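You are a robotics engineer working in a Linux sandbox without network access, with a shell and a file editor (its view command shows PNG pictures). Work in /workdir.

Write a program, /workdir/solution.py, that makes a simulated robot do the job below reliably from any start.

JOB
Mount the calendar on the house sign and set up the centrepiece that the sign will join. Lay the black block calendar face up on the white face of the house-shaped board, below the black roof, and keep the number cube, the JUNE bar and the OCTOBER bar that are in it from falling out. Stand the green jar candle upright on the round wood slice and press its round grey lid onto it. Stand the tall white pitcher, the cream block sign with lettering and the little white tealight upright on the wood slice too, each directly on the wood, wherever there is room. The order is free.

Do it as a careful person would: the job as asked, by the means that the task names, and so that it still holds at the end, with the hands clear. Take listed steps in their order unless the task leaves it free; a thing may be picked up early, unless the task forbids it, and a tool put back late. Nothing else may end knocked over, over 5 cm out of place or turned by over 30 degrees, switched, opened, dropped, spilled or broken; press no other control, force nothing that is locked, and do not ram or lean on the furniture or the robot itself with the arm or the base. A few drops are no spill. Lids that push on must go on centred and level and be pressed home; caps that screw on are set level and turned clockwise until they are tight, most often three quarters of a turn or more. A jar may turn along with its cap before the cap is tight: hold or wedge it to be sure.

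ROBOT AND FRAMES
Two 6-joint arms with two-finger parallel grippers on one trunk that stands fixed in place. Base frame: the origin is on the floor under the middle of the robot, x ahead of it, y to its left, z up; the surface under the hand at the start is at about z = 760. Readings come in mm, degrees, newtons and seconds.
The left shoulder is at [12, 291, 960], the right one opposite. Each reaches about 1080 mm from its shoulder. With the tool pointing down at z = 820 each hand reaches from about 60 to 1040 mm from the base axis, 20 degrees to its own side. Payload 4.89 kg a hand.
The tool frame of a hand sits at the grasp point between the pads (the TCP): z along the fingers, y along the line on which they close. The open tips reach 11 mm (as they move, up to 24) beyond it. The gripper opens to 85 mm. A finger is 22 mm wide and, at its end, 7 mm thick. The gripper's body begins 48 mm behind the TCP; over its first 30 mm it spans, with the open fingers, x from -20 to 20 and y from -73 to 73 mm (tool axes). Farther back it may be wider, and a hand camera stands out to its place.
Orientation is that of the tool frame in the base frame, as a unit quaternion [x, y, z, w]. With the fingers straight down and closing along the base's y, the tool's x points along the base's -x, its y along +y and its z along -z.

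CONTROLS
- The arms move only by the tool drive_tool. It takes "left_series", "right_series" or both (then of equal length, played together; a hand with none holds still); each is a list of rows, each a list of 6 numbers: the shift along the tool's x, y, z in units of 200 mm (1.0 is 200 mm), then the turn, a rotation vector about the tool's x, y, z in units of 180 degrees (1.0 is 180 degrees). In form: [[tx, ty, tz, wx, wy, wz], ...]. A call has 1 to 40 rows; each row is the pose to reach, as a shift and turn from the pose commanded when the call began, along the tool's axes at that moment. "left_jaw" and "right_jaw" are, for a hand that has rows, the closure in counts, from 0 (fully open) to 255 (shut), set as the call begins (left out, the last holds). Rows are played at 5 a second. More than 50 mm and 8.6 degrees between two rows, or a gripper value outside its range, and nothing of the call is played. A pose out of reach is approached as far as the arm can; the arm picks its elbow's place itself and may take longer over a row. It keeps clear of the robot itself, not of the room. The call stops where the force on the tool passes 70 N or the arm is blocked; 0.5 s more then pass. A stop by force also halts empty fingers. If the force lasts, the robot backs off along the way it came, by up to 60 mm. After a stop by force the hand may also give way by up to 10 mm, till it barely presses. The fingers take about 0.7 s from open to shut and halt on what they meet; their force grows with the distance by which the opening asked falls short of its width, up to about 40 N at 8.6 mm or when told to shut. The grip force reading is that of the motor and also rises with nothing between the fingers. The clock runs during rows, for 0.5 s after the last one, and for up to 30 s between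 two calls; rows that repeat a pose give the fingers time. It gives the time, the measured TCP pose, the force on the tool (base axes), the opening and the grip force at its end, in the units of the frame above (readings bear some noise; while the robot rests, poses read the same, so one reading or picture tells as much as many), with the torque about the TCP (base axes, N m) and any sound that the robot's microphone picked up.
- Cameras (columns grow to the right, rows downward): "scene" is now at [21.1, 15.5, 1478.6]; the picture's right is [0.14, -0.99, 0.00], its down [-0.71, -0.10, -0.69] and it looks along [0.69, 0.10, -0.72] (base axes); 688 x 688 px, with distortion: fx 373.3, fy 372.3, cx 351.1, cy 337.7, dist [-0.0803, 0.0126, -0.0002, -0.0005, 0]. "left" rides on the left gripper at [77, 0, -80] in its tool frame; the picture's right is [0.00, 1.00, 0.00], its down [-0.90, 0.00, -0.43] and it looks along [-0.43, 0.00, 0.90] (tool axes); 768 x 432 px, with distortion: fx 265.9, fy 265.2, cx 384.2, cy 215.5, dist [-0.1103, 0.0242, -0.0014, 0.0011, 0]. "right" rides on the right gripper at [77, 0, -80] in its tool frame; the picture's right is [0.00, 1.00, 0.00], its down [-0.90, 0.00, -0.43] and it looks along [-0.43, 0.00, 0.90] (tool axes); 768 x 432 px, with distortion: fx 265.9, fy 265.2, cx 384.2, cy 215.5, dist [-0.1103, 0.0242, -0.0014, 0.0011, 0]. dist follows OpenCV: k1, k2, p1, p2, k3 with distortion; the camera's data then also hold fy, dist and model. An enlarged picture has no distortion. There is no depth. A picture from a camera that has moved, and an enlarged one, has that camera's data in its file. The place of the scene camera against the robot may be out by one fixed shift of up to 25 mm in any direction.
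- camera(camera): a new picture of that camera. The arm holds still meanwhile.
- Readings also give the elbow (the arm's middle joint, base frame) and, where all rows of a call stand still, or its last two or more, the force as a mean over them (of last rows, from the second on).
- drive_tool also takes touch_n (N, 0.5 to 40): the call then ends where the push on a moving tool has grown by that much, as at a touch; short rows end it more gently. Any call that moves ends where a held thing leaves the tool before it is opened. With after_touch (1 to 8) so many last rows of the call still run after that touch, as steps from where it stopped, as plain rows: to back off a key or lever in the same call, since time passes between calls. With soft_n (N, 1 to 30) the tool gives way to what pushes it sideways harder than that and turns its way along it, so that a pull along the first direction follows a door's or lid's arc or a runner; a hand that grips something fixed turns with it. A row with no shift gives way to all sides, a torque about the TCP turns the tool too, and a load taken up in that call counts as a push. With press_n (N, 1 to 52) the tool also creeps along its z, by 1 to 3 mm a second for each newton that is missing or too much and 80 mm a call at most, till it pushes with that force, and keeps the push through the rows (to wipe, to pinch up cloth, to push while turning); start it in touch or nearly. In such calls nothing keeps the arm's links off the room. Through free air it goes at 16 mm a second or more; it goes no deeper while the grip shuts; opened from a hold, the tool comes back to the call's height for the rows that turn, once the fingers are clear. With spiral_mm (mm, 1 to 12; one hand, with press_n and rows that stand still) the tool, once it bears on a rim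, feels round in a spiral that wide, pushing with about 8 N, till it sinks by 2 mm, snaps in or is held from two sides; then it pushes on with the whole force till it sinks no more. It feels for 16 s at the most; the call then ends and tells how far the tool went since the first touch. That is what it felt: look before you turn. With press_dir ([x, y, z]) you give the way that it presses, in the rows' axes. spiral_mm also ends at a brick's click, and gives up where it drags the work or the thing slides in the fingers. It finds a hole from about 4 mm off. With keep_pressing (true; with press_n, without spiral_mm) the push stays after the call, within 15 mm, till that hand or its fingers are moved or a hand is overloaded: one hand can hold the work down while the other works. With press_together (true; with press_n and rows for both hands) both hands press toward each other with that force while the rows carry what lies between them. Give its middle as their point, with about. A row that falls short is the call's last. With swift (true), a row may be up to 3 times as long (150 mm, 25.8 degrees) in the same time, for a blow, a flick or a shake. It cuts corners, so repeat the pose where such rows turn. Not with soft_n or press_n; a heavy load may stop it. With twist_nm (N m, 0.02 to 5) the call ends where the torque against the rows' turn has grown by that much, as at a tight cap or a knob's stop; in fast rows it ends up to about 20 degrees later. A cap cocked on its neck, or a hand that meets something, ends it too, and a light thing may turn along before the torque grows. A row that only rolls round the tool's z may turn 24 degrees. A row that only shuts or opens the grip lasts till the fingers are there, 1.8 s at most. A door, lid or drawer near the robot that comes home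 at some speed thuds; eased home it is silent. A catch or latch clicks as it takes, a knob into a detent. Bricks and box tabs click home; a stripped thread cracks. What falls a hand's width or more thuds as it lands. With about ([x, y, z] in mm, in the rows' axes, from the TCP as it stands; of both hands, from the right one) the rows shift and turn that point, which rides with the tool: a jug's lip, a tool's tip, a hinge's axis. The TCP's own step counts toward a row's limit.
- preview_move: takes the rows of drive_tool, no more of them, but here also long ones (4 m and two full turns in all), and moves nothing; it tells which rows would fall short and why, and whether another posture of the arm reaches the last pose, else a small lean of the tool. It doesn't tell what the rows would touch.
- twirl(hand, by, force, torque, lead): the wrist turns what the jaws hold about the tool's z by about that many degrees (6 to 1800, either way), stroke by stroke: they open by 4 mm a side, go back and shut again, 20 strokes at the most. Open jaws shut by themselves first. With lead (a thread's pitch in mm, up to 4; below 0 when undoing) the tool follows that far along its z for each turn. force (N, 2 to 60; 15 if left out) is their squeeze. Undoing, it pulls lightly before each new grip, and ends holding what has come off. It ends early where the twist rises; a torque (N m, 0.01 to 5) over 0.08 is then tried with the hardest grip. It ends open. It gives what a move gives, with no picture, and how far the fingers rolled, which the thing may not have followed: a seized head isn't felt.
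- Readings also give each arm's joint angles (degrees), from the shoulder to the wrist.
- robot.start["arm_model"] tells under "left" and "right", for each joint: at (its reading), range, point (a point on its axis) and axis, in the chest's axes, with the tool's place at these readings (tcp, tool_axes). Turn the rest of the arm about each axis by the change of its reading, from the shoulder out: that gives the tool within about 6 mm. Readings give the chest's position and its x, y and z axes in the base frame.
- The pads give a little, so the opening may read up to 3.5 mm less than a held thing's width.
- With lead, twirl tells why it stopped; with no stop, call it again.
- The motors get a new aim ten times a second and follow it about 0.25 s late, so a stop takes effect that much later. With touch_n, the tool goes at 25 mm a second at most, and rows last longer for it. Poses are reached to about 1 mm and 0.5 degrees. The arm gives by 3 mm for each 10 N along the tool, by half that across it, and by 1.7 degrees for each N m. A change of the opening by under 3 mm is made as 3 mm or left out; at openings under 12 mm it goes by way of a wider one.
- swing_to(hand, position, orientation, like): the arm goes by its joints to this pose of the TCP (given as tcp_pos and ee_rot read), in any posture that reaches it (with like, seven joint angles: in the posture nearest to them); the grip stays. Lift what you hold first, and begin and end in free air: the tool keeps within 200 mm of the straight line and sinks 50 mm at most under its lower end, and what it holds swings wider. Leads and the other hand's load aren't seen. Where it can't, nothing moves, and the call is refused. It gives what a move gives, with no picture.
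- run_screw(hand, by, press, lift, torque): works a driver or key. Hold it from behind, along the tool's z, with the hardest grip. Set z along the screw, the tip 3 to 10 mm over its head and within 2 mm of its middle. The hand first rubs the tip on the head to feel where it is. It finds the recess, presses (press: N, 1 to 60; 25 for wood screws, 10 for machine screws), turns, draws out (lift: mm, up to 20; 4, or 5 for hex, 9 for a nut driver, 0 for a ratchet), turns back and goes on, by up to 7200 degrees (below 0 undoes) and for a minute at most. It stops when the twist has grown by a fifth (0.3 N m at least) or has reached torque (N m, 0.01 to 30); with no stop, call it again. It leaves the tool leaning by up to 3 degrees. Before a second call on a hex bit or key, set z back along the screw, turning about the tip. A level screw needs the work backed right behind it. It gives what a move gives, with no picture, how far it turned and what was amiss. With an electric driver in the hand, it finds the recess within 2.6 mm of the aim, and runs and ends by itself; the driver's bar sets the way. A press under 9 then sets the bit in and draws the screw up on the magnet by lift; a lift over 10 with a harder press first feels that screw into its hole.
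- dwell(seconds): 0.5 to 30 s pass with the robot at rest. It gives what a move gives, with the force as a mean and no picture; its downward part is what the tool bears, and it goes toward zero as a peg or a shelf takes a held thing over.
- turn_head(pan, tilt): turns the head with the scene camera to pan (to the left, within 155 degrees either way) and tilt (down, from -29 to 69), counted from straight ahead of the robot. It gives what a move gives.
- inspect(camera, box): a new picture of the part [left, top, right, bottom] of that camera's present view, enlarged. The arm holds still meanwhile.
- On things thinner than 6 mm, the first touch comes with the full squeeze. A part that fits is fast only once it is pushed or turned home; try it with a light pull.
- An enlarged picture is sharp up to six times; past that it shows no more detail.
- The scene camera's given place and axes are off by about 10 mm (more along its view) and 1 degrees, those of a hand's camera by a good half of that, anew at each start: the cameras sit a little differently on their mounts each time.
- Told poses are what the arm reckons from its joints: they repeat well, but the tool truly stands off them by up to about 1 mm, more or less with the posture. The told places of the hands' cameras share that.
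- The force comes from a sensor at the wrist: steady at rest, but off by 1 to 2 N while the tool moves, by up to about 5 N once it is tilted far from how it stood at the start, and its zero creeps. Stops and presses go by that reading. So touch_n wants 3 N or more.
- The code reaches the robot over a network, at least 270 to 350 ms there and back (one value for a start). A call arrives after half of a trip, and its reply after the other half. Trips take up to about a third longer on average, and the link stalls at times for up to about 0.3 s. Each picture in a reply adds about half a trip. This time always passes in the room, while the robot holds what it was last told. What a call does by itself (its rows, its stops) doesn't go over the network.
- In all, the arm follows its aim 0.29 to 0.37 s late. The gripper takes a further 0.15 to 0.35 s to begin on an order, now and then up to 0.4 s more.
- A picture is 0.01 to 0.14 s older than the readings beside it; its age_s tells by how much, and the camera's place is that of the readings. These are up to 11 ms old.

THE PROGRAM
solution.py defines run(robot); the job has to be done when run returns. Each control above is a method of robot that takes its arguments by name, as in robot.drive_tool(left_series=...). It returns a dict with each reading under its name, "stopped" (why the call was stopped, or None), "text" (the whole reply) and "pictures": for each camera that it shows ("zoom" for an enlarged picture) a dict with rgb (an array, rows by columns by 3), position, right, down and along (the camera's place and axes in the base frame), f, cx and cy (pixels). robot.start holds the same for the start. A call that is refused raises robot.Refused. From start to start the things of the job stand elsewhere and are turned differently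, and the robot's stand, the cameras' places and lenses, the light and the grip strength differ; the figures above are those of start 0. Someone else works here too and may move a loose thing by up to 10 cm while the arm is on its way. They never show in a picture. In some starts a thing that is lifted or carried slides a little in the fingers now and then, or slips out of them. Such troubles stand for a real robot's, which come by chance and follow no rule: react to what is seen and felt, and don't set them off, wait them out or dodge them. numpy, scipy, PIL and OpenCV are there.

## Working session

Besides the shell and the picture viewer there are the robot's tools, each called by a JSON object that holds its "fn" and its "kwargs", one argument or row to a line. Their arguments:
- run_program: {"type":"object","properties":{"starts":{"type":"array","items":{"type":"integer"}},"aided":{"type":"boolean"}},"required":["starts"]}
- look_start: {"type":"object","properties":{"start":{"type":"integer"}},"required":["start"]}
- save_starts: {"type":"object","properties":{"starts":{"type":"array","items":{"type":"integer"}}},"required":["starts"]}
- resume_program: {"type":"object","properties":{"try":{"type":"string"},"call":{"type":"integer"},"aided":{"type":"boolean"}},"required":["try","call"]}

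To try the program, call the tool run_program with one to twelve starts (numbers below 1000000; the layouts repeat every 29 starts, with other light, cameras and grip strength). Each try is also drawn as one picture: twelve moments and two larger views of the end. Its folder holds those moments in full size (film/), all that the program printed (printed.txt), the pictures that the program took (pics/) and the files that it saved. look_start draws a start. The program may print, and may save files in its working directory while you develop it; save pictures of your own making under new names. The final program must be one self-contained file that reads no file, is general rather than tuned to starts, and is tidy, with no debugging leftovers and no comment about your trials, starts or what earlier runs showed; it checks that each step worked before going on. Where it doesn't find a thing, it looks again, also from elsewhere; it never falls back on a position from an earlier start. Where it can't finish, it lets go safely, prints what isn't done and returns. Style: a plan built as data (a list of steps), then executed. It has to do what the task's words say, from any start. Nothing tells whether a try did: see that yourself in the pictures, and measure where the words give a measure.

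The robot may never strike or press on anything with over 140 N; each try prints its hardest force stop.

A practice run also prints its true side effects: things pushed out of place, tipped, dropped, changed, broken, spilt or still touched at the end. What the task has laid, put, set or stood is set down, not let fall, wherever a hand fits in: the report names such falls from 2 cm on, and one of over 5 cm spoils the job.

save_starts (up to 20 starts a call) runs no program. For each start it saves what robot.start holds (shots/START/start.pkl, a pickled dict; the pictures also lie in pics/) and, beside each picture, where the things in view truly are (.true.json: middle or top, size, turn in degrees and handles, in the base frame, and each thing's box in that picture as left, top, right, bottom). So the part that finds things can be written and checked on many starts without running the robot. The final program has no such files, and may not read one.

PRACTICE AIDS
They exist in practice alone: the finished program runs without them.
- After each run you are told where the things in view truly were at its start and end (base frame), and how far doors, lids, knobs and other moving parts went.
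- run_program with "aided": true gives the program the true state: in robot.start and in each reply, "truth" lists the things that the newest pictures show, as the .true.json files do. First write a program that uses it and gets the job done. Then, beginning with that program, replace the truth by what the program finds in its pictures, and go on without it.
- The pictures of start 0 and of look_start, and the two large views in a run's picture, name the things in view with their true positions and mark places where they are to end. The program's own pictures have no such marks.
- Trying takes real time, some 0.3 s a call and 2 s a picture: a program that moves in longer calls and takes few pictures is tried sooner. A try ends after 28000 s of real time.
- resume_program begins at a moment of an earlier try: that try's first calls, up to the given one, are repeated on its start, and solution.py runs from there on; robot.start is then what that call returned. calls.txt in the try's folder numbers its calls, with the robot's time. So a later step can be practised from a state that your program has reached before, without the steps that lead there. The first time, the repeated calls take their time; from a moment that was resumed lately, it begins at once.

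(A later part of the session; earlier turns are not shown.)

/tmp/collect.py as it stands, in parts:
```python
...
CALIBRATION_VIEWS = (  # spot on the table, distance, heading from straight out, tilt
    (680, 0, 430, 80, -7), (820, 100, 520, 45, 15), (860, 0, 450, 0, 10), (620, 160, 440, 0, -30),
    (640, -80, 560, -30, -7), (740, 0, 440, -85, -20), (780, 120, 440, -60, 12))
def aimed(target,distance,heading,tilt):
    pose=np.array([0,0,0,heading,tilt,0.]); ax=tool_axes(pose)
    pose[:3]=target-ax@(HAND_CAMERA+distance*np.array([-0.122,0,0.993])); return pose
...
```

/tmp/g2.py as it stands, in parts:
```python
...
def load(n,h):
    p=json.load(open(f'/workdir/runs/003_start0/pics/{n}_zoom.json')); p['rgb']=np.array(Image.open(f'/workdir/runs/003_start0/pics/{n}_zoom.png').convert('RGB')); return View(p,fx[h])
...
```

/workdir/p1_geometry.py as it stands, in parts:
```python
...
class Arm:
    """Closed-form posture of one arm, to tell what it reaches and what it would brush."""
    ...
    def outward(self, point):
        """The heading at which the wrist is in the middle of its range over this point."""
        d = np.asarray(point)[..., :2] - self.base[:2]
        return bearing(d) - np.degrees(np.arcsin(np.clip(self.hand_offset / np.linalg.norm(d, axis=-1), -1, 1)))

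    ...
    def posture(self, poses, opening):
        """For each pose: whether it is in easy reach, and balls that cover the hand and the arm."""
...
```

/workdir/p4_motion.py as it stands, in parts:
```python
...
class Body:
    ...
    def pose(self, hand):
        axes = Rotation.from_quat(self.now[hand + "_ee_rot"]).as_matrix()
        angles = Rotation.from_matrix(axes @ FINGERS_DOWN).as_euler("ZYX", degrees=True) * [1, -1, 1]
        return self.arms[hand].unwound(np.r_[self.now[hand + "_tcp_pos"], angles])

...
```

```bash
cd /workdir; ls; cat p1_geometry.py p2_things.py
```

```text
D.pkl
__pycache__
grid.py
lib.py
mont.py
p1_geometry.py
p2_things.py
p3_vision.py
p4_motion.py
pics
runs
shots
solution.py
start0
tr.py
vis.py
"""Lays the block calendar on the house sign and sets up the centrepiece on the wood slice.

The head camera points out where things are; the hand cameras, calibrated at the start, measure them.
A hand pose is [x, y, z, heading, tilt, lean] and a thing's place is [x, y, z of its foot, yaw], in mm and degrees.
"""
from dataclasses import dataclass
from functools import cached_property
from itertools import product

import cv2
import numpy as np
from scipy.optimize import least_squares
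from scipy.spatial.transform import Rotation

TABLE = 760.0
OPEN = 85.0
SIDE = {"left": 1, "right": -1}
UP = np.array([0.0, 0.0, 1.0])
FINGERS_DOWN = np.diag([-1.0, 1.0, -1.0])
HAND_CAMERA = np.array([77.0, 0.0, -80.0])
WORK_AREA = np.array([[370.0, -780.0], [1170.0, 740.0]])


class Trouble(Exception):
    """Something did not go as planned; the step may be tried again."""


# ---------------------------------------------------------------- geometry

def wrap(angle, period=360.0):
    return (angle + period / 2) % period - period / 2


def direction(angle):
    a = np.radians(angle)
    return np.stack([np.cos(a), np.sin(a), np.zeros_like(a)], -1)


def bearing(vector):
    return np.degrees(np.arctan2(vector[..., 1], vector[..., 0]))


def turned(points, angle):
    return Rotation.from_euler("z", angle, degrees=True).apply(np.array(points, float))


def to_world(place, points):
    return place[:3] + turned(points, place[3])


def apart(a, b):
    return float(np.hypot(a[0] - b[0], a[1] - b[1]))


def tool_axes(pose):
    angles = np.asarray(pose)[..., 3:] * [1, -1, 1]
    return Rotation.from_euler("ZYX", angles, degrees=True).as_matrix() @ FINGERS_DOWN


def raised(pose, height):
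    return pose + [0, 0, height, 0, 0, 0]


def at_height(pose, z):
    return raised(pose, z - pose[2])


def tip_reach(opening):
    """How far the finger tips stand out beyond the TCP."""
    return np.sqrt(57.0 ** 2 - (opening / 2 - 6) ** 2) - 33


def resample(waypoints, step, turn, ease=False):
    """Poses along the waypoints, at most a step and a turn apart. Each waypoint may hold several hands' poses."""
    poses = [np.asarray(waypoints[0], float)]
    for a, b in zip(waypoints, waypoints[1:]):
        shift = np.linalg.norm((b - a)[..., :3], axis=-1).max()
        twist = np.abs((b - a)[..., 3:]).sum(-1).max()
        count = max(shift / step, twist / turn, 0.5)
        shares = np.linspace(0, 1, int(np.ceil(count * (1.5 if ease else 1))) + 1)[1:]
        poses += [a + (b - a) * (s * s * (3 - 2 * s) if ease else s) for s in shares]
    return np.array(poses)


def gap(across, above):
    """Signed distance from an upright cylinder, from the gaps to its side and to its top."""
    return np.where((across > 0) & (above > 0), np.hypot(across, above), np.maximum(across, above))


def hand_balls(opening):
    """Balls (x, y, z, radius) in tool axes that cover the hand; the first eight are the finger tips."""
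    half, tip = opening / 2, tip_reach(opening)
    balls = [(x, s * (half + 3), z, 5) for x, s, z in product((-7, 7), (-1, 1), (tip - 4, tip - 16))]
    for s in (-1, 1):
        balls += [(0, s * (half + 8), tip - 34, 15), (0, s * (half / 2 + 35), tip - 55, 17), (0, s * 54, -78, 18)]
    balls += [(0, 0, -68, 22), (85, 0, -96, 21), (-44, 0, -98, 21)]
    return np.array(balls + [(0, 0, z, 43) for z in (-120, -160, -200, -242, -275)], float)


class Arm:
    """Closed-form posture of one arm, to tell what it reaches and what it would brush."""

    def __init__(self, model, chest):
        point, axis = np.array(model["point"]) + chest, np.array(model["axis"])
        left = axis[1]
        hand = np.array(model["tcp"]) + chest - point[5]
        self.base = point[0]
        self.upper_offset, self.fore_offset, self.hand_offset = (point[[1, 3, 5]] - self.base) @ left
        self.upper = np.linalg.norm(np.cross(point[3] - point[1], left))
        self.fore = np.linalg.norm(point[4] - point[3])
        self.wrist = abs(hand @ axis[5])
        self.tool = abs(hand @ axis[6])

    def outward(self, point):
        """The heading at which the wrist is in the middle of its range over this point."""
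        d = np.asarray(point)[..., :2] - self.base[:2]
        return bearing(d) - np.degrees(np.arcsin(np.clip(self.hand_offset / np.linalg.norm(d, axis=-1), -1, 1)))

    def unwound(self, pose):
        middle = self.outward(pose)
        return np.r_[pose[:3], middle + wrap(pose[3] - middle), pose[4:]]

    def posture(self, poses, opening):
        """For each pose: whether it is in easy reach, and balls that cover the hand and the arm."""
        poses = np.atleast_2d(poses)
        axes = tool_axes(poses)
        knuckle = poses[:, :3] - self.tool * axes[:, :, 2]
        heading = self.outward(knuckle)
        out, left = direction(heading), direction(heading + 90)
        link = np.cross(axes[:, :, 2], left)
        link /= np.linalg.norm(link, axis=1, keepdims=True)
        wrist = knuckle - self.wrist * link
        far, high = ((wrist - self.base) * out).sum(1), wrist[:, 2] - self.base[2]
        span = np.hypot(far, high)
        spread = (span ** 2 + self.upper ** 2 - self.fore ** 2) / (2 * span * self.upper)
        lift = np.arctan2(high, far) + np.arccos(np.clip(spread, -1, 1))
        elbow = self.base + self.upper * (out * np.cos(lift)[:, None] + UP * np.sin(lift)[:, None])
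        roll = np.degrees(np.arccos(np.clip(-(axes[:, :, 0] * link).sum(1), -1, 1)))
        reached = (span < self.upper + self.fore - 8) & (far > 150) & (roll < 163) & (abs(poses[:, 3] - heading) < 180)
        fore_end = wrist + (self.fore_offset - self.hand_offset) * left
        links = [(self.base + self.upper_offset * left, elbow + self.upper_offset * left, 60, 8),
                 (elbow + self.fore_offset * left, fore_end, 50, 10),
                 (fore_end + 0.3 * (fore_end - wrist), wrist, 46, 5),
                 (wrist - 30 * link, knuckle, 46, 4)]
        hand = hand_balls(opening)
        centres = [poses[:, None, :3] + np.einsum("nij,kj->nki", axes, hand[:, :3])]
        centres += [np.linspace(a, b, count, axis=1) for a, b, _, count in links]
        radii = np.concatenate([hand[:, 3]] + [np.full(count, radius) for _, _, radius, count in links])
        return reached, np.concatenate(centres, 1), radii


# ---------------------------------------------------------------- the things

def edge(start, end, top, near=None, bright=0):
    """Outline points with the thing on their left: x, y, z, z where seen from outside, normal, inner brightness."""
    start, end = np.array(start, float), np.array(end, float)
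    count = max(2, int(np.linalg.norm(end - start) / 3))
    xy = np.linspace(start, end, 2 * count + 1)[1::2]
    return np.c_[xy, np.tile([top, top if near is None else near, bearing(end - start) - 90, bright], (count, 1))]


def chain(corners, *heights, **look):
    return np.vstack([edge(a, b, *heights, **look) for a, b in zip(corners, corners[1:])])


def arc(radius, top, near=None, bright=0, centre=(0, 0), span=(0, 360)):
    count = max(48, int(np.radians(span[1] - span[0]) * radius / 3))
    angles = np.linspace(*span, 2 * count + 1)[1::2]
    heights = np.tile([top, top if near is None else near], (count, 1))
    return np.c_[centre + radius * direction(angles)[:, :2], heights, angles, np.full(count, bright)]


def ring(radius, z, count=12, centre=(0, 0)):
    return radius * direction(np.arange(count) * 360.0 / count) + [*centre, z]


def spots(z, *xy):
    return np.array([(x, y, z) for x, y in xy], float)


@dataclass(frozen=True)
class Thing:
    outline: np.ndarray
    colours: tuple      # (colour, points that show it)
    body: tuple         # upright cylinders: x, y, radius, height
    period: float = 0   # the turn after which it looks the same; 0 if it is round

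    @property
    def height(self):
        return max(part[3] for part in self.body)


THINGS = {
    "calendar": Thing(
        np.vstack([arc(52.5, 3, 1, centre=(0, 23.5), span=(-35, 215)),
                   chain([(-48, -17), (-48, -76), (48, -76), (48, -17)], 3, 0, bright=-1),
                   edge((38, -20.5), (-38, -20.5), 33, bright=-1)]),
        (("dark", spots(33, (-35, -68), (0, -68), (35, -68), (35, -45), (35, -23), (0, -23), (-35, -23), (-35, -45))),
         ("pale", ring(36, 3, centre=(0, 23.5))[:7])),
        ((-18, -46, 33, 34), (18, -46, 33, 34), (0, 23.5, 53, 3)), 360),
    "house": Thing(
        np.vstack([chain([(-56.5, 72), (-56.5, -78.5), (56.5, -78.5), (56.5, 72)], 5, bright=1),
                   chain([(57, 79), (0, 134.5), (-57, 79)], 8, bright=1),
                   chain([(30, 127), (0, 156), (-62, 96)], 8, bright=-1)]),
        (("dark", spots(8, *[(s * x, 145 - x) for s in (-1, 1) for x in (5, 20, 35, 50)], (39, 140))),
         ("pale", spots(5, (-30, 90), (0, 115), (30, 90)))),
        ((0, -25, 75, 5), (0, 75, 75, 8)), 360),
    "slice": Thing(
        np.vstack([arc(radius, 25) for radius in (15, 25, 35, 50)]),
        (("heartwood", ring(70, 25, 24)), ("sapwood", ring(138, 25, 36))),
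        ((0, 0, 174, 25),)),
    "jar": Thing(
        np.vstack([arc(50, 88), arc(46, 88)]),
        (("green", ring(48, 88, 24)),),
        ((0, 0, 51, 88),)),
    "lid": Thing(
        arc(50.5, 12, 8),
        (("grey", np.vstack([ring(20, 14), ring(40, 14)])),),
        ((0, 0, 51, 14),)),
    "sign": Thing(
        chain([(-62.5, -12.5), (62.5, -12.5), (62.5, 12.5), (-62.5, 12.5), (-62.5, -12.5)], 75),
        (("cream", spots(75, *product(range(-55, 56, 22), (-7, 7)))),),
        tuple((x, 0, 16, 75) for x in (-52, -31, -10, 10, 31, 52)), 180),
    "tealight": Thing(
        arc(19, 17),
        (("pale", ring(11, 16, 8)),),
        ((0, 0, 19, 20),)),
    "pitcher": Thing(
        np.vstack([arc(47, 255, span=(-25, 205)),
                   chain([(-40, -25), (-27, -42), (-7, -60)], 257), chain([(7, -60), (27, -42), (40, -25)], 257)]),
        (("pale", ring(44, 255, 16)),),
        ((0, 0, 62, 110), (0, 0, 56, 180), (0, 0, 49, 260), (0, -45, 20, 260), (0, 65, 16, 240), (0, 90, 16, 240)),
        360),
}


def body(name, place):
    """The thing's cylinders in the base frame: x, y, z of the top, radius."""
    parts = np.array(THINGS[name].body, float)
    return np.c_[to_world(place, parts[:, [0, 1, 3]]), parts[:, 2]]
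```

```bash
cd /workdir; cat p3_vision.py p4_motion.py; cat /tmp/collect.py; cat tr.py mont.py
```

```text
# ---------------------------------------------------------------- seeing

class View:
    """A picture with its camera; `fix` is the camera's mounting error (shift and turn in its own axes)."""

    def __init__(self, picture, fix=np.zeros(6), on_hand=True):
        told = Rotation.from_matrix(np.column_stack([picture["right"], picture["down"], picture["along"]]))
        self.axes = (told * Rotation.from_rotvec(fix[3:], degrees=True)).as_matrix()
        self.eye = np.asarray(picture["position"], float) + told.apply(fix[:3])
        self.focal, self.middle = picture["f"], np.array([picture["cx"], picture["cy"]]) - 0.5
        self.rgb, self.on_hand = picture["rgb"], on_hand

    def rays(self, pixels):
        rays = np.c_[(pixels - self.middle) / self.focal, np.ones(len(pixels))]
        return rays / np.linalg.norm(rays, axis=1, keepdims=True)

    def project(self, points):
        """Pixels of the points, and whether they are in the picture and not behind the open fingers."""
        local = (points - self.eye) @ self.axes
        slope = local[..., :2] / np.maximum(local[..., 2:], 1e-3)
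        pixels = self.middle + self.focal * slope
        shown = ((pixels > 2) & (pixels < np.array(self.rgb.shape[1::-1]) - 3)).all(-1)
        if self.on_hand:
            shown &= (slope[..., 1] < 0.155) | ((abs(slope[..., 0]) < 0.29) & (slope[..., 1] < 0.6))
        return np.clip(pixels, -9, 9999).astype(np.float32), shown

    @cached_property
    def tones(self):
        """Log brightness, redness and yellowness, each counted from the white of the table."""
        rgb = np.log(cv2.GaussianBlur(self.rgb.astype(np.float32), (0, 0), 0.8) + 15)
        tones = rgb @ np.array([[1 / 3, 1, 0.5], [1 / 3, -1, 0.5], [1 / 3, 0, -1]], np.float32)
        some = tones[::4, ::4].reshape(-1, 3)
        some = some[some[:, 0] > np.percentile(some[:, 0], 60)]
        some = some[some[:, 2] < np.percentile(some[:, 2], 10) + 0.05]
        return tones - np.median(some, axis=0)

    def sample(self, points):
        """Tones at a 2-d array of points, and whether they are shown."""
        pixels, shown = self.project(points)
        return cv2.remap(self.tones, pixels, None, cv2.INTER_LINEAR, borderMode=cv2.BORDER_REPLICATE), shown

    def plane(self, xs, ys, z):
        return self.sample(np.stack(np.meshgrid(xs, ys, [z], indexing="ij"), -1)[:, :, 0])


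TONE_WEIGHTS = np.array([1.0, 1.5, 1.5], np.float32)
COLOURS = {  # lowest and highest brightness, redness and yellowness
    "dark": ((-9, -0.2, -0.25), (-0.85, 0.2, 0.25)),
    "pale": ((-0.5, -0.06, -0.07), (9, 0.06, 0.11)),
    "grey": ((-0.7, -0.06, -0.09), (0.1, 0.04, 0.05)),
    "cream": ((-0.5, -0.04, 0.06), (0.2, 0.08, 0.25)),
    "green": ((-1.6, -0.4, 0.22), (0, -0.02, 2)),
    "heartwood": ((-1.3, 0.18, 0.3), (-0.15, 0.9, 1.2)),
    "sapwood": ((-0.6, 0.02, 0.17), (0.1, 0.2, 0.5)),
}


def colour_fit(tones, colour):
    low, high = np.array(COLOURS[colour], np.float32)
    outside = np.maximum(low - tones, tones - high) / np.array([0.2, 0.04, 0.04], np.float32)
    return np.clip(1 - outside.max(-1), 0, 1)


def edge_field(tones, shown):
    """Each pixel's edge direction as a complex number of twice its angle, of length near 1 on any clear edge."""
    dx, dy = (cv2.Sobel(tones * TONE_WEIGHTS, cv2.CV_32F, *order) / 8 for order in ((0, 1), (1, 0)))
    power = (dx * dx + dy * dy).sum(-1)
    floor = 0.005 ** 2 + 3 * np.percentile(power[shown], 35)
    field = np.stack([(dx * dx - dy * dy).sum(-1), 2 * (dx * dy).sum(-1)], -1) * (shown / (power + floor))[..., None]
    return cv2.GaussianBlur(field.astype(np.float32), (0, 0), 0.9).view(np.complex64)[..., 0]


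def candidates(view, thing, area, foot, count, cell=2.0):
    """The places in the area where the thing's outline and colours fit best."""
    pad = int(max(np.hypot(*points[:, :2].T).max() for points in [thing.outline] + [p for _, p in thing.colours])
              / cell) + 2
    xs, ys = (np.arange(low - pad * cell, high + pad * cell, cell) for low, high in area.T)
    size = len(xs) - 2 * pad, len(ys) - 2 * pad
    planes = {z: view.plane(xs, ys, foot + z) for z in {*thing.outline[:, 2], *(p[0, 2] for _, p in thing.colours)}}
    if not all(shown.any() for _, shown in planes.values()):
        return []
    fields = {z: edge_field(*planes[z]) for z in set(thing.outline[:, 2])}
    maps = [colour_fit(planes[p[0, 2]][0], colour) * planes[p[0, 2]][1] for colour, p in thing.colours]

    def window(image, point):
        i, j = np.rint(point[:2] / cell).astype(int) + pad
        return image[i:i + size[0], j:j + size[1]]

    best, best_yaw = np.zeros(size, np.float32), np.zeros(size)
    outline = thing.outline[::max(1, len(thing.outline) // 60)]
    for yaw in np.arange(0, thing.period or 1, 5):
        phases = np.exp(-2j * np.radians(outline[:, 4] + yaw)).astype(np.complex64)
        score = sum(window(fields[p[2]], q) * phase
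                    for p, q, phase in zip(outline, turned(outline[:, :3], yaw), phases)).real / len(outline)
        score = np.maximum(score, 0)
        for image, (_, points) in zip(maps, thing.colours):
            score *= 0.2 + 0.8 * sum(window(image, p) for p in turned(points, yaw)) / len(points)
        best_yaw[score > best] = yaw
        best = np.maximum(best, score)
    found = []
    while len(found) < count and best.max() > 0.05:
        i, j = np.unravel_index(best.argmax(), size)
        found.append((float(best[i, j]), np.array([xs[i + pad], ys[j + pad], foot, best_yaw[i, j]])))
        best[max(0, i - 6):i + 7, max(0, j - 6):j + 7] = 0
    return found


def fit(view, thing, place):
    """Moves the outline onto the picture's edges. Gives a quality from 0 to 1 and the better place."""
    place, outline = np.array(place, float), thing.outline
    for reach in (6.0, 3.0, 1.8, 1.5):
        normal, points = direction(outline[:, 4] + place[3]), to_world(place, outline[:, :3])
        facing = ((view.eye - points) * normal).sum(1) > 0
        points[facing, 2] = place[2] + outline[facing, 3]
        offsets = np.linspace(-reach, reach, 25)
        lines = points[:, None] + offsets[:, None] * normal[:, None]
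        samples = [view.sample(lines + side * np.cross(normal, UP)[:, None]) for side in (-1, 0, 1)]
        slope = np.gradient(np.mean([tones for tones, _ in samples], 0) * TONE_WEIGHTS, offsets, axis=1)
        strength = np.linalg.norm(slope, axis=2) * (slope[..., 0] * outline[:, 5:] <= 0)
        peaks = (strength[:, 1:-1] > strength[:, :-2]) & (strength[:, 1:-1] >= strength[:, 2:])
        strength = strength[:, 1:-1] * peaks
        pick = (np.sqrt(strength) * np.exp(-(offsets[1:-1] / reach) ** 2)).argmax(1)
        shown = samples[1][1].all(1)
        found = shown & (strength[np.arange(len(pick)), pick] > 0.008)
        if found.sum() < 12:
            return 0.0, place
        wanted, normal = offsets[1:-1][pick][found], normal[found]
        arm = np.cross(points[found] - place[:3], normal)[:, 2] * np.pi / 180 if thing.period else np.ones(len(wanted))
        matrix, weight = np.c_[normal[:, :2], arm], np.ones(len(wanted))
        for _ in range(8):
            change = np.linalg.solve((matrix.T * weight) @ matrix + 0.05 * np.eye(3), (matrix.T * weight) @ wanted)
            miss = wanted - matrix @ change
            weight = 1 / (1 + (4 * miss / reach) ** 2)
        place += [change[0], change[1], 0, change[2] if thing.period else 0]
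    blur = max(0.7, 1.2 * np.linalg.norm(view.eye - place[:3]) / view.focal)
    quality = (abs(miss) < blur).sum() / max(shown.sum(), 0.8 * len(outline))
    for colour, points in thing.colours:
        tones, shown = view.sample(to_world(place, points)[None])
        quality *= (colour_fit(tones, colour) * shown).sum() / max(shown.sum(), 0.6 * shown.size)
    return float(quality), place


def calibrate(pictures):
    """The mounting error of a hand camera that makes rays to the same spots meet."""
    sift, spotted = cv2.SIFT_create(1500, contrastThreshold=0.02), []
    for picture in pictures:
        keys, marks = sift.detectAndCompute(cv2.cvtColor(picture["rgb"], cv2.COLOR_RGB2GRAY), None)
        spotted.append((View(picture).rays(np.array([key.pt for key in keys]) - 0.25), marks))
    pairs = [(i, j, spotted[i][0][m.queryIdx], spotted[j][0][m.trainIdx])
             for i in range(len(pictures)) for j in range(i)
             for m, other in cv2.BFMatcher().knnMatch(spotted[i][1], spotted[j][1], k=2)
             if m.distance < 0.8 * other.distance]
    first, second, first_rays, second_rays = map(np.array, zip(*pairs))

    def meeting(fix):
        views = [View(picture, fix) for picture in pictures]
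        axes, eyes = np.array([v.axes for v in views]), np.array([v.eye for v in views])
        a, b = np.einsum("nij,nj->ni", axes[first], first_rays), np.einsum("nij,nj->ni", axes[second], second_rays)
        across, base = np.cross(a, b), eyes[second] - eyes[first]
        sine = np.linalg.norm(across, axis=1) + 1e-9
        depth = (np.cross(base, b) * across).sum(1) / sine ** 2
        return (base * across).sum(1) / sine, eyes[first, 2] + depth * a[:, 2], sine

    fix = np.zeros(6)
    miss, height, sine = meeting(fix)
    likely = (abs(miss) < 30) & (abs(height - TABLE - 40) < 100) & (sine > 0.1)
    for scale in (3.0, 0.5):
        fix = least_squares(lambda f: np.r_[meeting(f)[0][likely], f[:3] / 16, f[3:] / 2], fix,
                            loss="cauchy", f_scale=scale).x
    if (abs(meeting(fix)[0][likely]) < 1).sum() < 100:
        raise Trouble("too few spots match between the pictures")
    return fix


# ---------------------------------------------------------------- moving

class Body:
    """The robot, what it knows of the table, and moves that keep clear of what it knows."""

    def __init__(self, robot):
        self.robot, self.now = robot, robot.start
        chest = np.array(robot.start["chest position"])
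        self.arms = {hand: Arm(robot.start["arm_model"][hand], chest) for hand in SIDE}
        self.places = {}
        self.lid_fast = False

    def call(self, control, **arguments):
        try:
            reply = getattr(self.robot, control)(**arguments)
        except self.robot.Refused as refusal:
            raise Trouble(f"{control} was refused: {refusal}") from None
        heard = " ".join(line for line in reply["text"].splitlines() if line.startswith("heard"))
        if "snap" in heard or "pop" in heard:
            self.lid_fast = heard.rfind("snap") > heard.rfind("pop")
        if "left_tcp_pos" in reply:
            self.now = reply
        return reply

    def pose(self, hand):
        axes = Rotation.from_quat(self.now[hand + "_ee_rot"]).as_matrix()
        angles = Rotation.from_matrix(axes @ FINGERS_DOWN).as_euler("ZYX", degrees=True) * [1, -1, 1]
        return self.arms[hand].unwound(np.r_[self.now[hand + "_tcp_pos"], angles])

    def force(self, hand):
        return np.array(self.now[hand + "_contact_force"])

    def opening(self, hand):
        return self.now[hand + "_gripper_width"]

    def drive(self, paths, step=45.0, turn=8.0, ease=False, rest=0, jaw=None, **options):
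        """Leads each hand through its waypoints. Gives the reason if the move was stopped on the way."""
        hands = list(paths)
        waypoints = np.stack([[self.pose(hand), *paths[hand]] for hand in hands], 1)
        poses = resample(waypoints, step, turn, ease)
        poses = np.concatenate([poses, poses[[-1] * rest]])
        if jaw is not None:
            options.update({hand + "_jaw": int(round(255 * (1 - jaw / OPEN))) for hand in hands})
        while len(poses) > 1:
            count = min(40, int(np.cumprod(abs(poses[1:, :, 3] - poses[0, :, 3]).max(1) < 150).sum()))
            for k, hand in enumerate(hands):
                origin, rows = tool_axes(poses[0, k]), poses[1:count + 1, k]
                turns = Rotation.from_matrix(origin.T @ tool_axes(rows)).as_rotvec(degrees=True)
                options[hand + "_series"] = np.c_[(rows[:, :3] - poses[0, k, :3]) @ origin / 200, turns / 180].tolist()
            stopped = self.call("drive_tool", **options)["stopped"]
            if stopped:
                return stopped
            poses = poses[count:]
        return None

    def move(self, paths, **options):
        stopped = self.drive(paths, **options)
        if stopped:
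            raise Trouble(stopped)

    def settle(self, goals, within=0.7):
        """Takes out what is left of the error after a move."""
        for _ in range(3):
            if all(np.abs(self.pose(hand) - goal).max() < within for hand, goal in goals.items()):
                return
            self.move({hand: [goal] for hand, goal in goals.items()}, step=10, rest=1)

    def set_jaws(self, hands, opening):
        self.move({hand: [self.pose(hand)] for hand in hands}, jaw=opening, rest=4)

    def obstacles(self, but=()):
        parts = [body(name, place) for name, place in self.places.items() if name not in but]
        return np.vstack(parts + [[[0, 0, 0, 0]]])

    def clearance(self, hand, waypoints, opening, obstacles, load=None):
        """The least room that hand, arm and load have along the waypoints; very negative if out of reach."""
        poses = resample(np.atleast_2d(waypoints), 20, 8)
        reached, centres, radii = self.arms[hand].posture(poses, opening)
        if not reached.all():
            return -999.0
        across = np.linalg.norm(centres[..., None, :2] - obstacles[:, :2], axis=-1) - obstacles[:, 3]
        room = (gap(across, centres[..., 2:] - obstacles[:, 2]) - radii[:, None]).min()
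        room = min(room, (centres[:, 8:, 2] - radii[8:]).min() - TABLE + 10)
        if load is not None:
            name, grip = load
            for pose in poses:
                place = grip.place_of(pose)
                parts = body(name, place)
                across = np.linalg.norm(parts[:, None, :2] - obstacles[:, :2], axis=-1) - obstacles[:, 3]
                room = min(room, gap(across - parts[:, 3:], place[2] - obstacles[:, 2]).min())
        return float(room)

    def travel(self, hand, goal):
        """Takes the open, empty hand to a pose, over whatever stands in the way."""
        arm, start, obstacles = self.arms[hand], self.pose(hand), self.obstacles()
        goal = arm.unwound(goal)

        def aloft(pose, z):
            pose = at_height(pose, max(z, pose[2]))
            inward = np.r_[direction(bearing(arm.base - pose[:3])), 0, 0, 0]
            steps = [pose + inward * distance for distance in range(0, 300, 20)]
            return steps[int(arm.posture(steps, OPEN)[0].argmax())]

        routes = [[goal]] + [[aloft(start, z), aloft(goal, z), goal] for z in TABLE + np.array([150, 240, 330, 420])]
        rooms = [self.clearance(hand, resample([start, *route], 20, 8)[1:], OPEN, obstacles) for route in routes]
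        enough = min(30, max(rooms) - 1)
        if enough < -3:
            raise Trouble(f"the {hand} hand finds no free way")
        self.move({hand: next(route for route, room in zip(routes, rooms) if room >= enough)}, jaw=OPEN)

    def park(self, hand):
        spot = np.array([330, 620 * SIDE[hand], TABLE + 420])
        goal = np.r_[spot, self.arms[hand].outward(spot), 0, 0]
        if np.abs(self.pose(hand) - goal).max() > 10:
            self.travel(hand, goal)

    def use_only(self, hand):
        self.park("left" if hand == "right" else "right")


import pickle
CALIBRATION_VIEWS = (  # spot on the table, distance, heading from straight out, tilt
    (680, 0, 430, 80, -7), (820, 100, 520, 45, 15), (860, 0, 450, 0, 10), (620, 160, 440, 0, -30),
    (640, -80, 560, -30, -7), (740, 0, 440, -85, -20), (780, 120, 440, -60, 12))
def aimed(target,distance,heading,tilt):
    pose=np.array([0,0,0,heading,tilt,0.]); ax=tool_axes(pose)
    pose[:3]=target-ax@(HAND_CAMERA+distance*np.array([-0.122,0,0.993])); return pose
def run(robot):
    b=Body(robot); out=[]; T={}
    def note(r):
        for t in r.get('truth',[]): T[t['name']+(' top' if 'top' in t else '')]=t
        return r
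    note(robot.start)
    b.move({h:[at_height(b.pose(h),max(b.pose(h)[2],1120))] for h in SIDE})
    b.move({h:[np.r_[330,620*s,1180,b.arms[h].outward([330,620*s]),0,0]] for h,s in SIDE.items()})
    b.call('turn_head',pan=0,tilt=45)
    p=note(b.call('camera',camera='scene'))['pictures']['scene']; v=View(p,on_hand=False)
    for y in (-430,0,430):
        c=v.project(np.array([680,y,800.]))[0]; w=0.44*p['f']; c=np.clip(c,w,688-w)
        out.append(('scene','tile',note(b.call('inspect',camera='scene',box=[float(x) for x in (*(c-w),*(c+w))]))['pictures']['zoom']))
    N={'block calendar':'calendar','house sign front top':'house','wood slice top':'slice','jar candle':'jar','candle lid':'lid','block sign':'sign','tealight':'tealight','white pitcher':'pitcher'}
    for n,m in N.items():
        t=T[n]; c=np.r_[t.get('centre',t.get('top'))[:2],760,t['yaw']]
        if m=='pitcher': c[:3]=to_world(c,[0,-21,0])
        b.places[m]=c
    def shot(h,tag): out.append((h,tag,b.call('inspect',camera=h,box=[158,0,610,254])['pictures']['zoom']))
    for h,s in SIDE.items():
        arm=b.arms[h]
        for x,y,d,a,t in CALIBRATION_VIEWS:
            tg=np.array([x,y*s,760.]); pose=aimed(tg,d,arm.outward(tg)+a*s,t)
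            try: b.travel(h,pose); shot(h,'cal')
            except Trouble as e: print(h,x,y,e)
        for m in (('slice','calendar','pitcher') if s>0 else ('house','tealight','jar','lid','sign')):
            tg=b.places[m][:3]+[0,0,THINGS[m].height]+np.r_[np.random.uniform(-20,20,2),0]
            if m=='house': tg+=turned([0,35,0],b.places[m][3])
            for t in (-7,3,13,23,33):
                pose=aimed(tg,{'slice':420,'house':340,'calendar':300}.get(m,260),arm.outward(tg),t)
                if b.clearance(h,pose,85,b.obstacles())>25: break
            b.travel(h,pose); shot(h,m); print(m,t,np.round(b.pose(h)-pose,1))
        b.park(h)
    pickle.dump((out,b.places),open('data.pkl','wb'))
import json,sys
def truth(s):
    T={}
    for c in ('scene','left','right'):
        for t in json.load(open(f'/workdir/shots/{s}/pics/000_{c}.true.json'))['things']:
            n=t['name']+(' top' if 'top' in t else '')
            T.setdefault(n,t)
    return T
if __name__=='__main__':
  for n in ['block calendar','house sign front top','jar candle','candle lid','white pitcher','block sign','tealight','wood slice','wood slice top','glue gun']:
    print(n)
    for s in range(29):
        t=truth(s).get(n)
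        print('  ',s, None if t is None else (t.get('centre',t.get('top')),t.get('size'),t.get('yaw'),t.get('foot_top_z')))
  print({n for s in range(29) for n in truth(s)})
import sys
from PIL import Image
def mont(files,out,cols=2,w=None):
    ims=[Image.open(f).convert('RGB') for f in files]
    if w: ims=[i.resize((w,int(i.height*w/i.width)),Image.LANCZOS) for i in ims]
    W=max(i.width for i in ims);H=max(i.height for i in ims)
    m=Image.new('RGB',(W*cols,H*((len(ims)+cols-1)//cols)))
    for k,i in enumerate(ims): m.paste(i,((k%cols)*W,(k//cols)*H))
    m.save(out)
if __name__=='__main__':
    mont(sys.argv[4:],sys.argv[1],int(sys.argv[2]),int(sys.argv[3]))
```

View /workdir/start0/pics/000_scene.png

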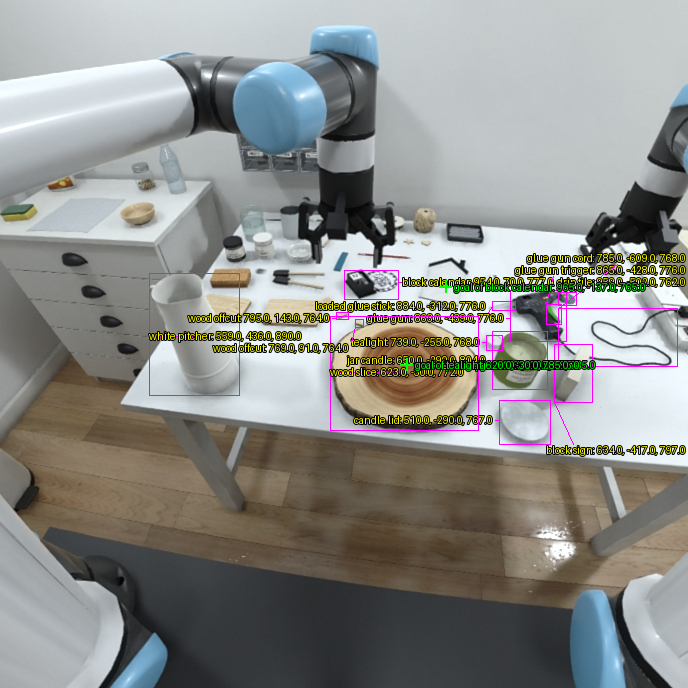

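```bash
cd /workdir; cat > build.sh <<'E'
#!/bin/bash
cd /workdir; cat p1_geometry.py p2_things.py p3_vision.py p4_motion.py "$@" > solution.py
E
chmod +x build.sh; ./build.sh /tmp/collect.py; cat > /tmp/a.py <<'E'
import sys,pickle; sys.path.insert(0,'/workdir')
from solution import *
st=pickle.load(open('/workdir/shots/0/start.pkl','rb'))
arm=Arm(st['arm_model']['left'],np.array(st['chest position']))
print(arm.base,arm.upper,arm.fore,arm.wrist,arm.tool,arm.hand_offset,arm.fore_offset,arm.upper_offset)
for x,y,d,a,t in CALIBRATION_VIEWS+((760,60,450,0,10),(760,120,430,0,15),(520,200,440,0,-30),(560,60,520,-30,-7),(600,100,440,-85,-20),(700,160,440,-60,12),(640,120,440,-80,-7)):
    tg=np.array([x,y,760.]); pose=aimed(tg,d,arm.outward(tg)+a,t)
    print((x,y,d,a,t),pose.round(),arm.posture(pose,85)[0])
E
python3 /tmp/a.py
```

```text
[ 60.1 420.  959.9] 424.95395154347773 391.9679833863986 99.98305000000002 241.98698000000013 -134.01618000000005 -7.01987999999998 -137.99993999999998
(680, 0, 430, 80, -7) [ 717.   55. 1101.   56.   -7.    0.] [ True]
(820, 100, 520, 45, 15) [ 735.   48. 1185.   32.   15.    0.] [ True]
(860, 0, 450, 0, 10) [ 820.   14. 1125.  -19.   10.    0.] [False]
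(620, 160, 440, 0, -30) [ 814.  117. 1057.  -12.  -30.    0.] [False]
(640, -80, 560, -30, -7) [ 673. -138. 1231.  -61.   -7.    0.] [False]
(740, 0, 440, -85, -20) [ 698. -138. 1087. -107.  -20.    0.] [False]
(780, 120, 440, -60, 12) [ 765.  169. 1114.  -73.   12.    0.] [ True]
(760, 60, 450, 0, 10) [ 720.   73. 1125.  -17.   10.    0.] [ True]
(760, 120, 430, 0, 15) [ 696.  135. 1102.  -13.   15.    0.] [ True]
(520, 200, 440, 0, -30) [ 715.  164. 1057.  -10.  -30.    0.] [ True]
(560, 60, 520, -30, -7) [ 600.    7. 1191.  -53.   -7.    0.] [ True]
(600, 100, 440, -85, -20) [ 567.  -40. 1087. -103.  -20.    0.] [ True]
(700, 160, 440, -60, 12) [ 683.  209. 1114.  -71.   12.    0.] [ True]
(640, 120, 440, -80, -7) [ 634.   54. 1111.  -96.   -7.    0.] [ True]
```

```bash
cd /workdir; python3 - <<'E'
s=open('/tmp/collect.py').read()
a=s.index('    (680, 0, 430'); b=s.index('def aimed')
s=s[:a]+'''    (680, 0, 430, 80, -7), (800, 80, 520, 45, 15), (750, 40, 450, 0, 10), (520, 100, 460, 0, -27),
    (580, 60, 520, -35, -7), (620, 80, 440, -85, -18), (760, 100, 440, -60, 12))
'''+s[b:]
open('/tmp/collect.py','w').write(s)
E
./build.sh /tmp/collect.py; python3 /tmp/a.py | head -8; cp /tmp/collect.py collect.py.txt
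```

```text
[ 60.1 420.  959.9] 424.95395154347773 391.9679833863986 99.98305000000002 241.98698000000013 -134.01618000000005 -7.01987999999998 -137.99993999999998
(680, 0, 430, 80, -7) [ 717.   55. 1101.   56.   -7.    0.] [ True]
(800, 80, 520, 45, 15) [ 713.   30. 1185.   30.   15.    0.] [ True]
(750, 40, 450, 0, 10) [ 710.   54. 1125.  -19.   10.    0.] [ True]
(520, 100, 460, 0, -27) [ 697.   32. 1086.  -21.  -27.    0.] [False]
(580, 60, 520, -35, -7) [ 616.    4. 1191.  -57.   -7.    0.] [ True]
(620, 80, 440, -85, -18) [ 587.  -48. 1092. -104.  -18.    0.] [ True]
(760, 100, 440, -60, 12) [ 746.  150. 1114.  -75.   12.    0.] [ True]
```

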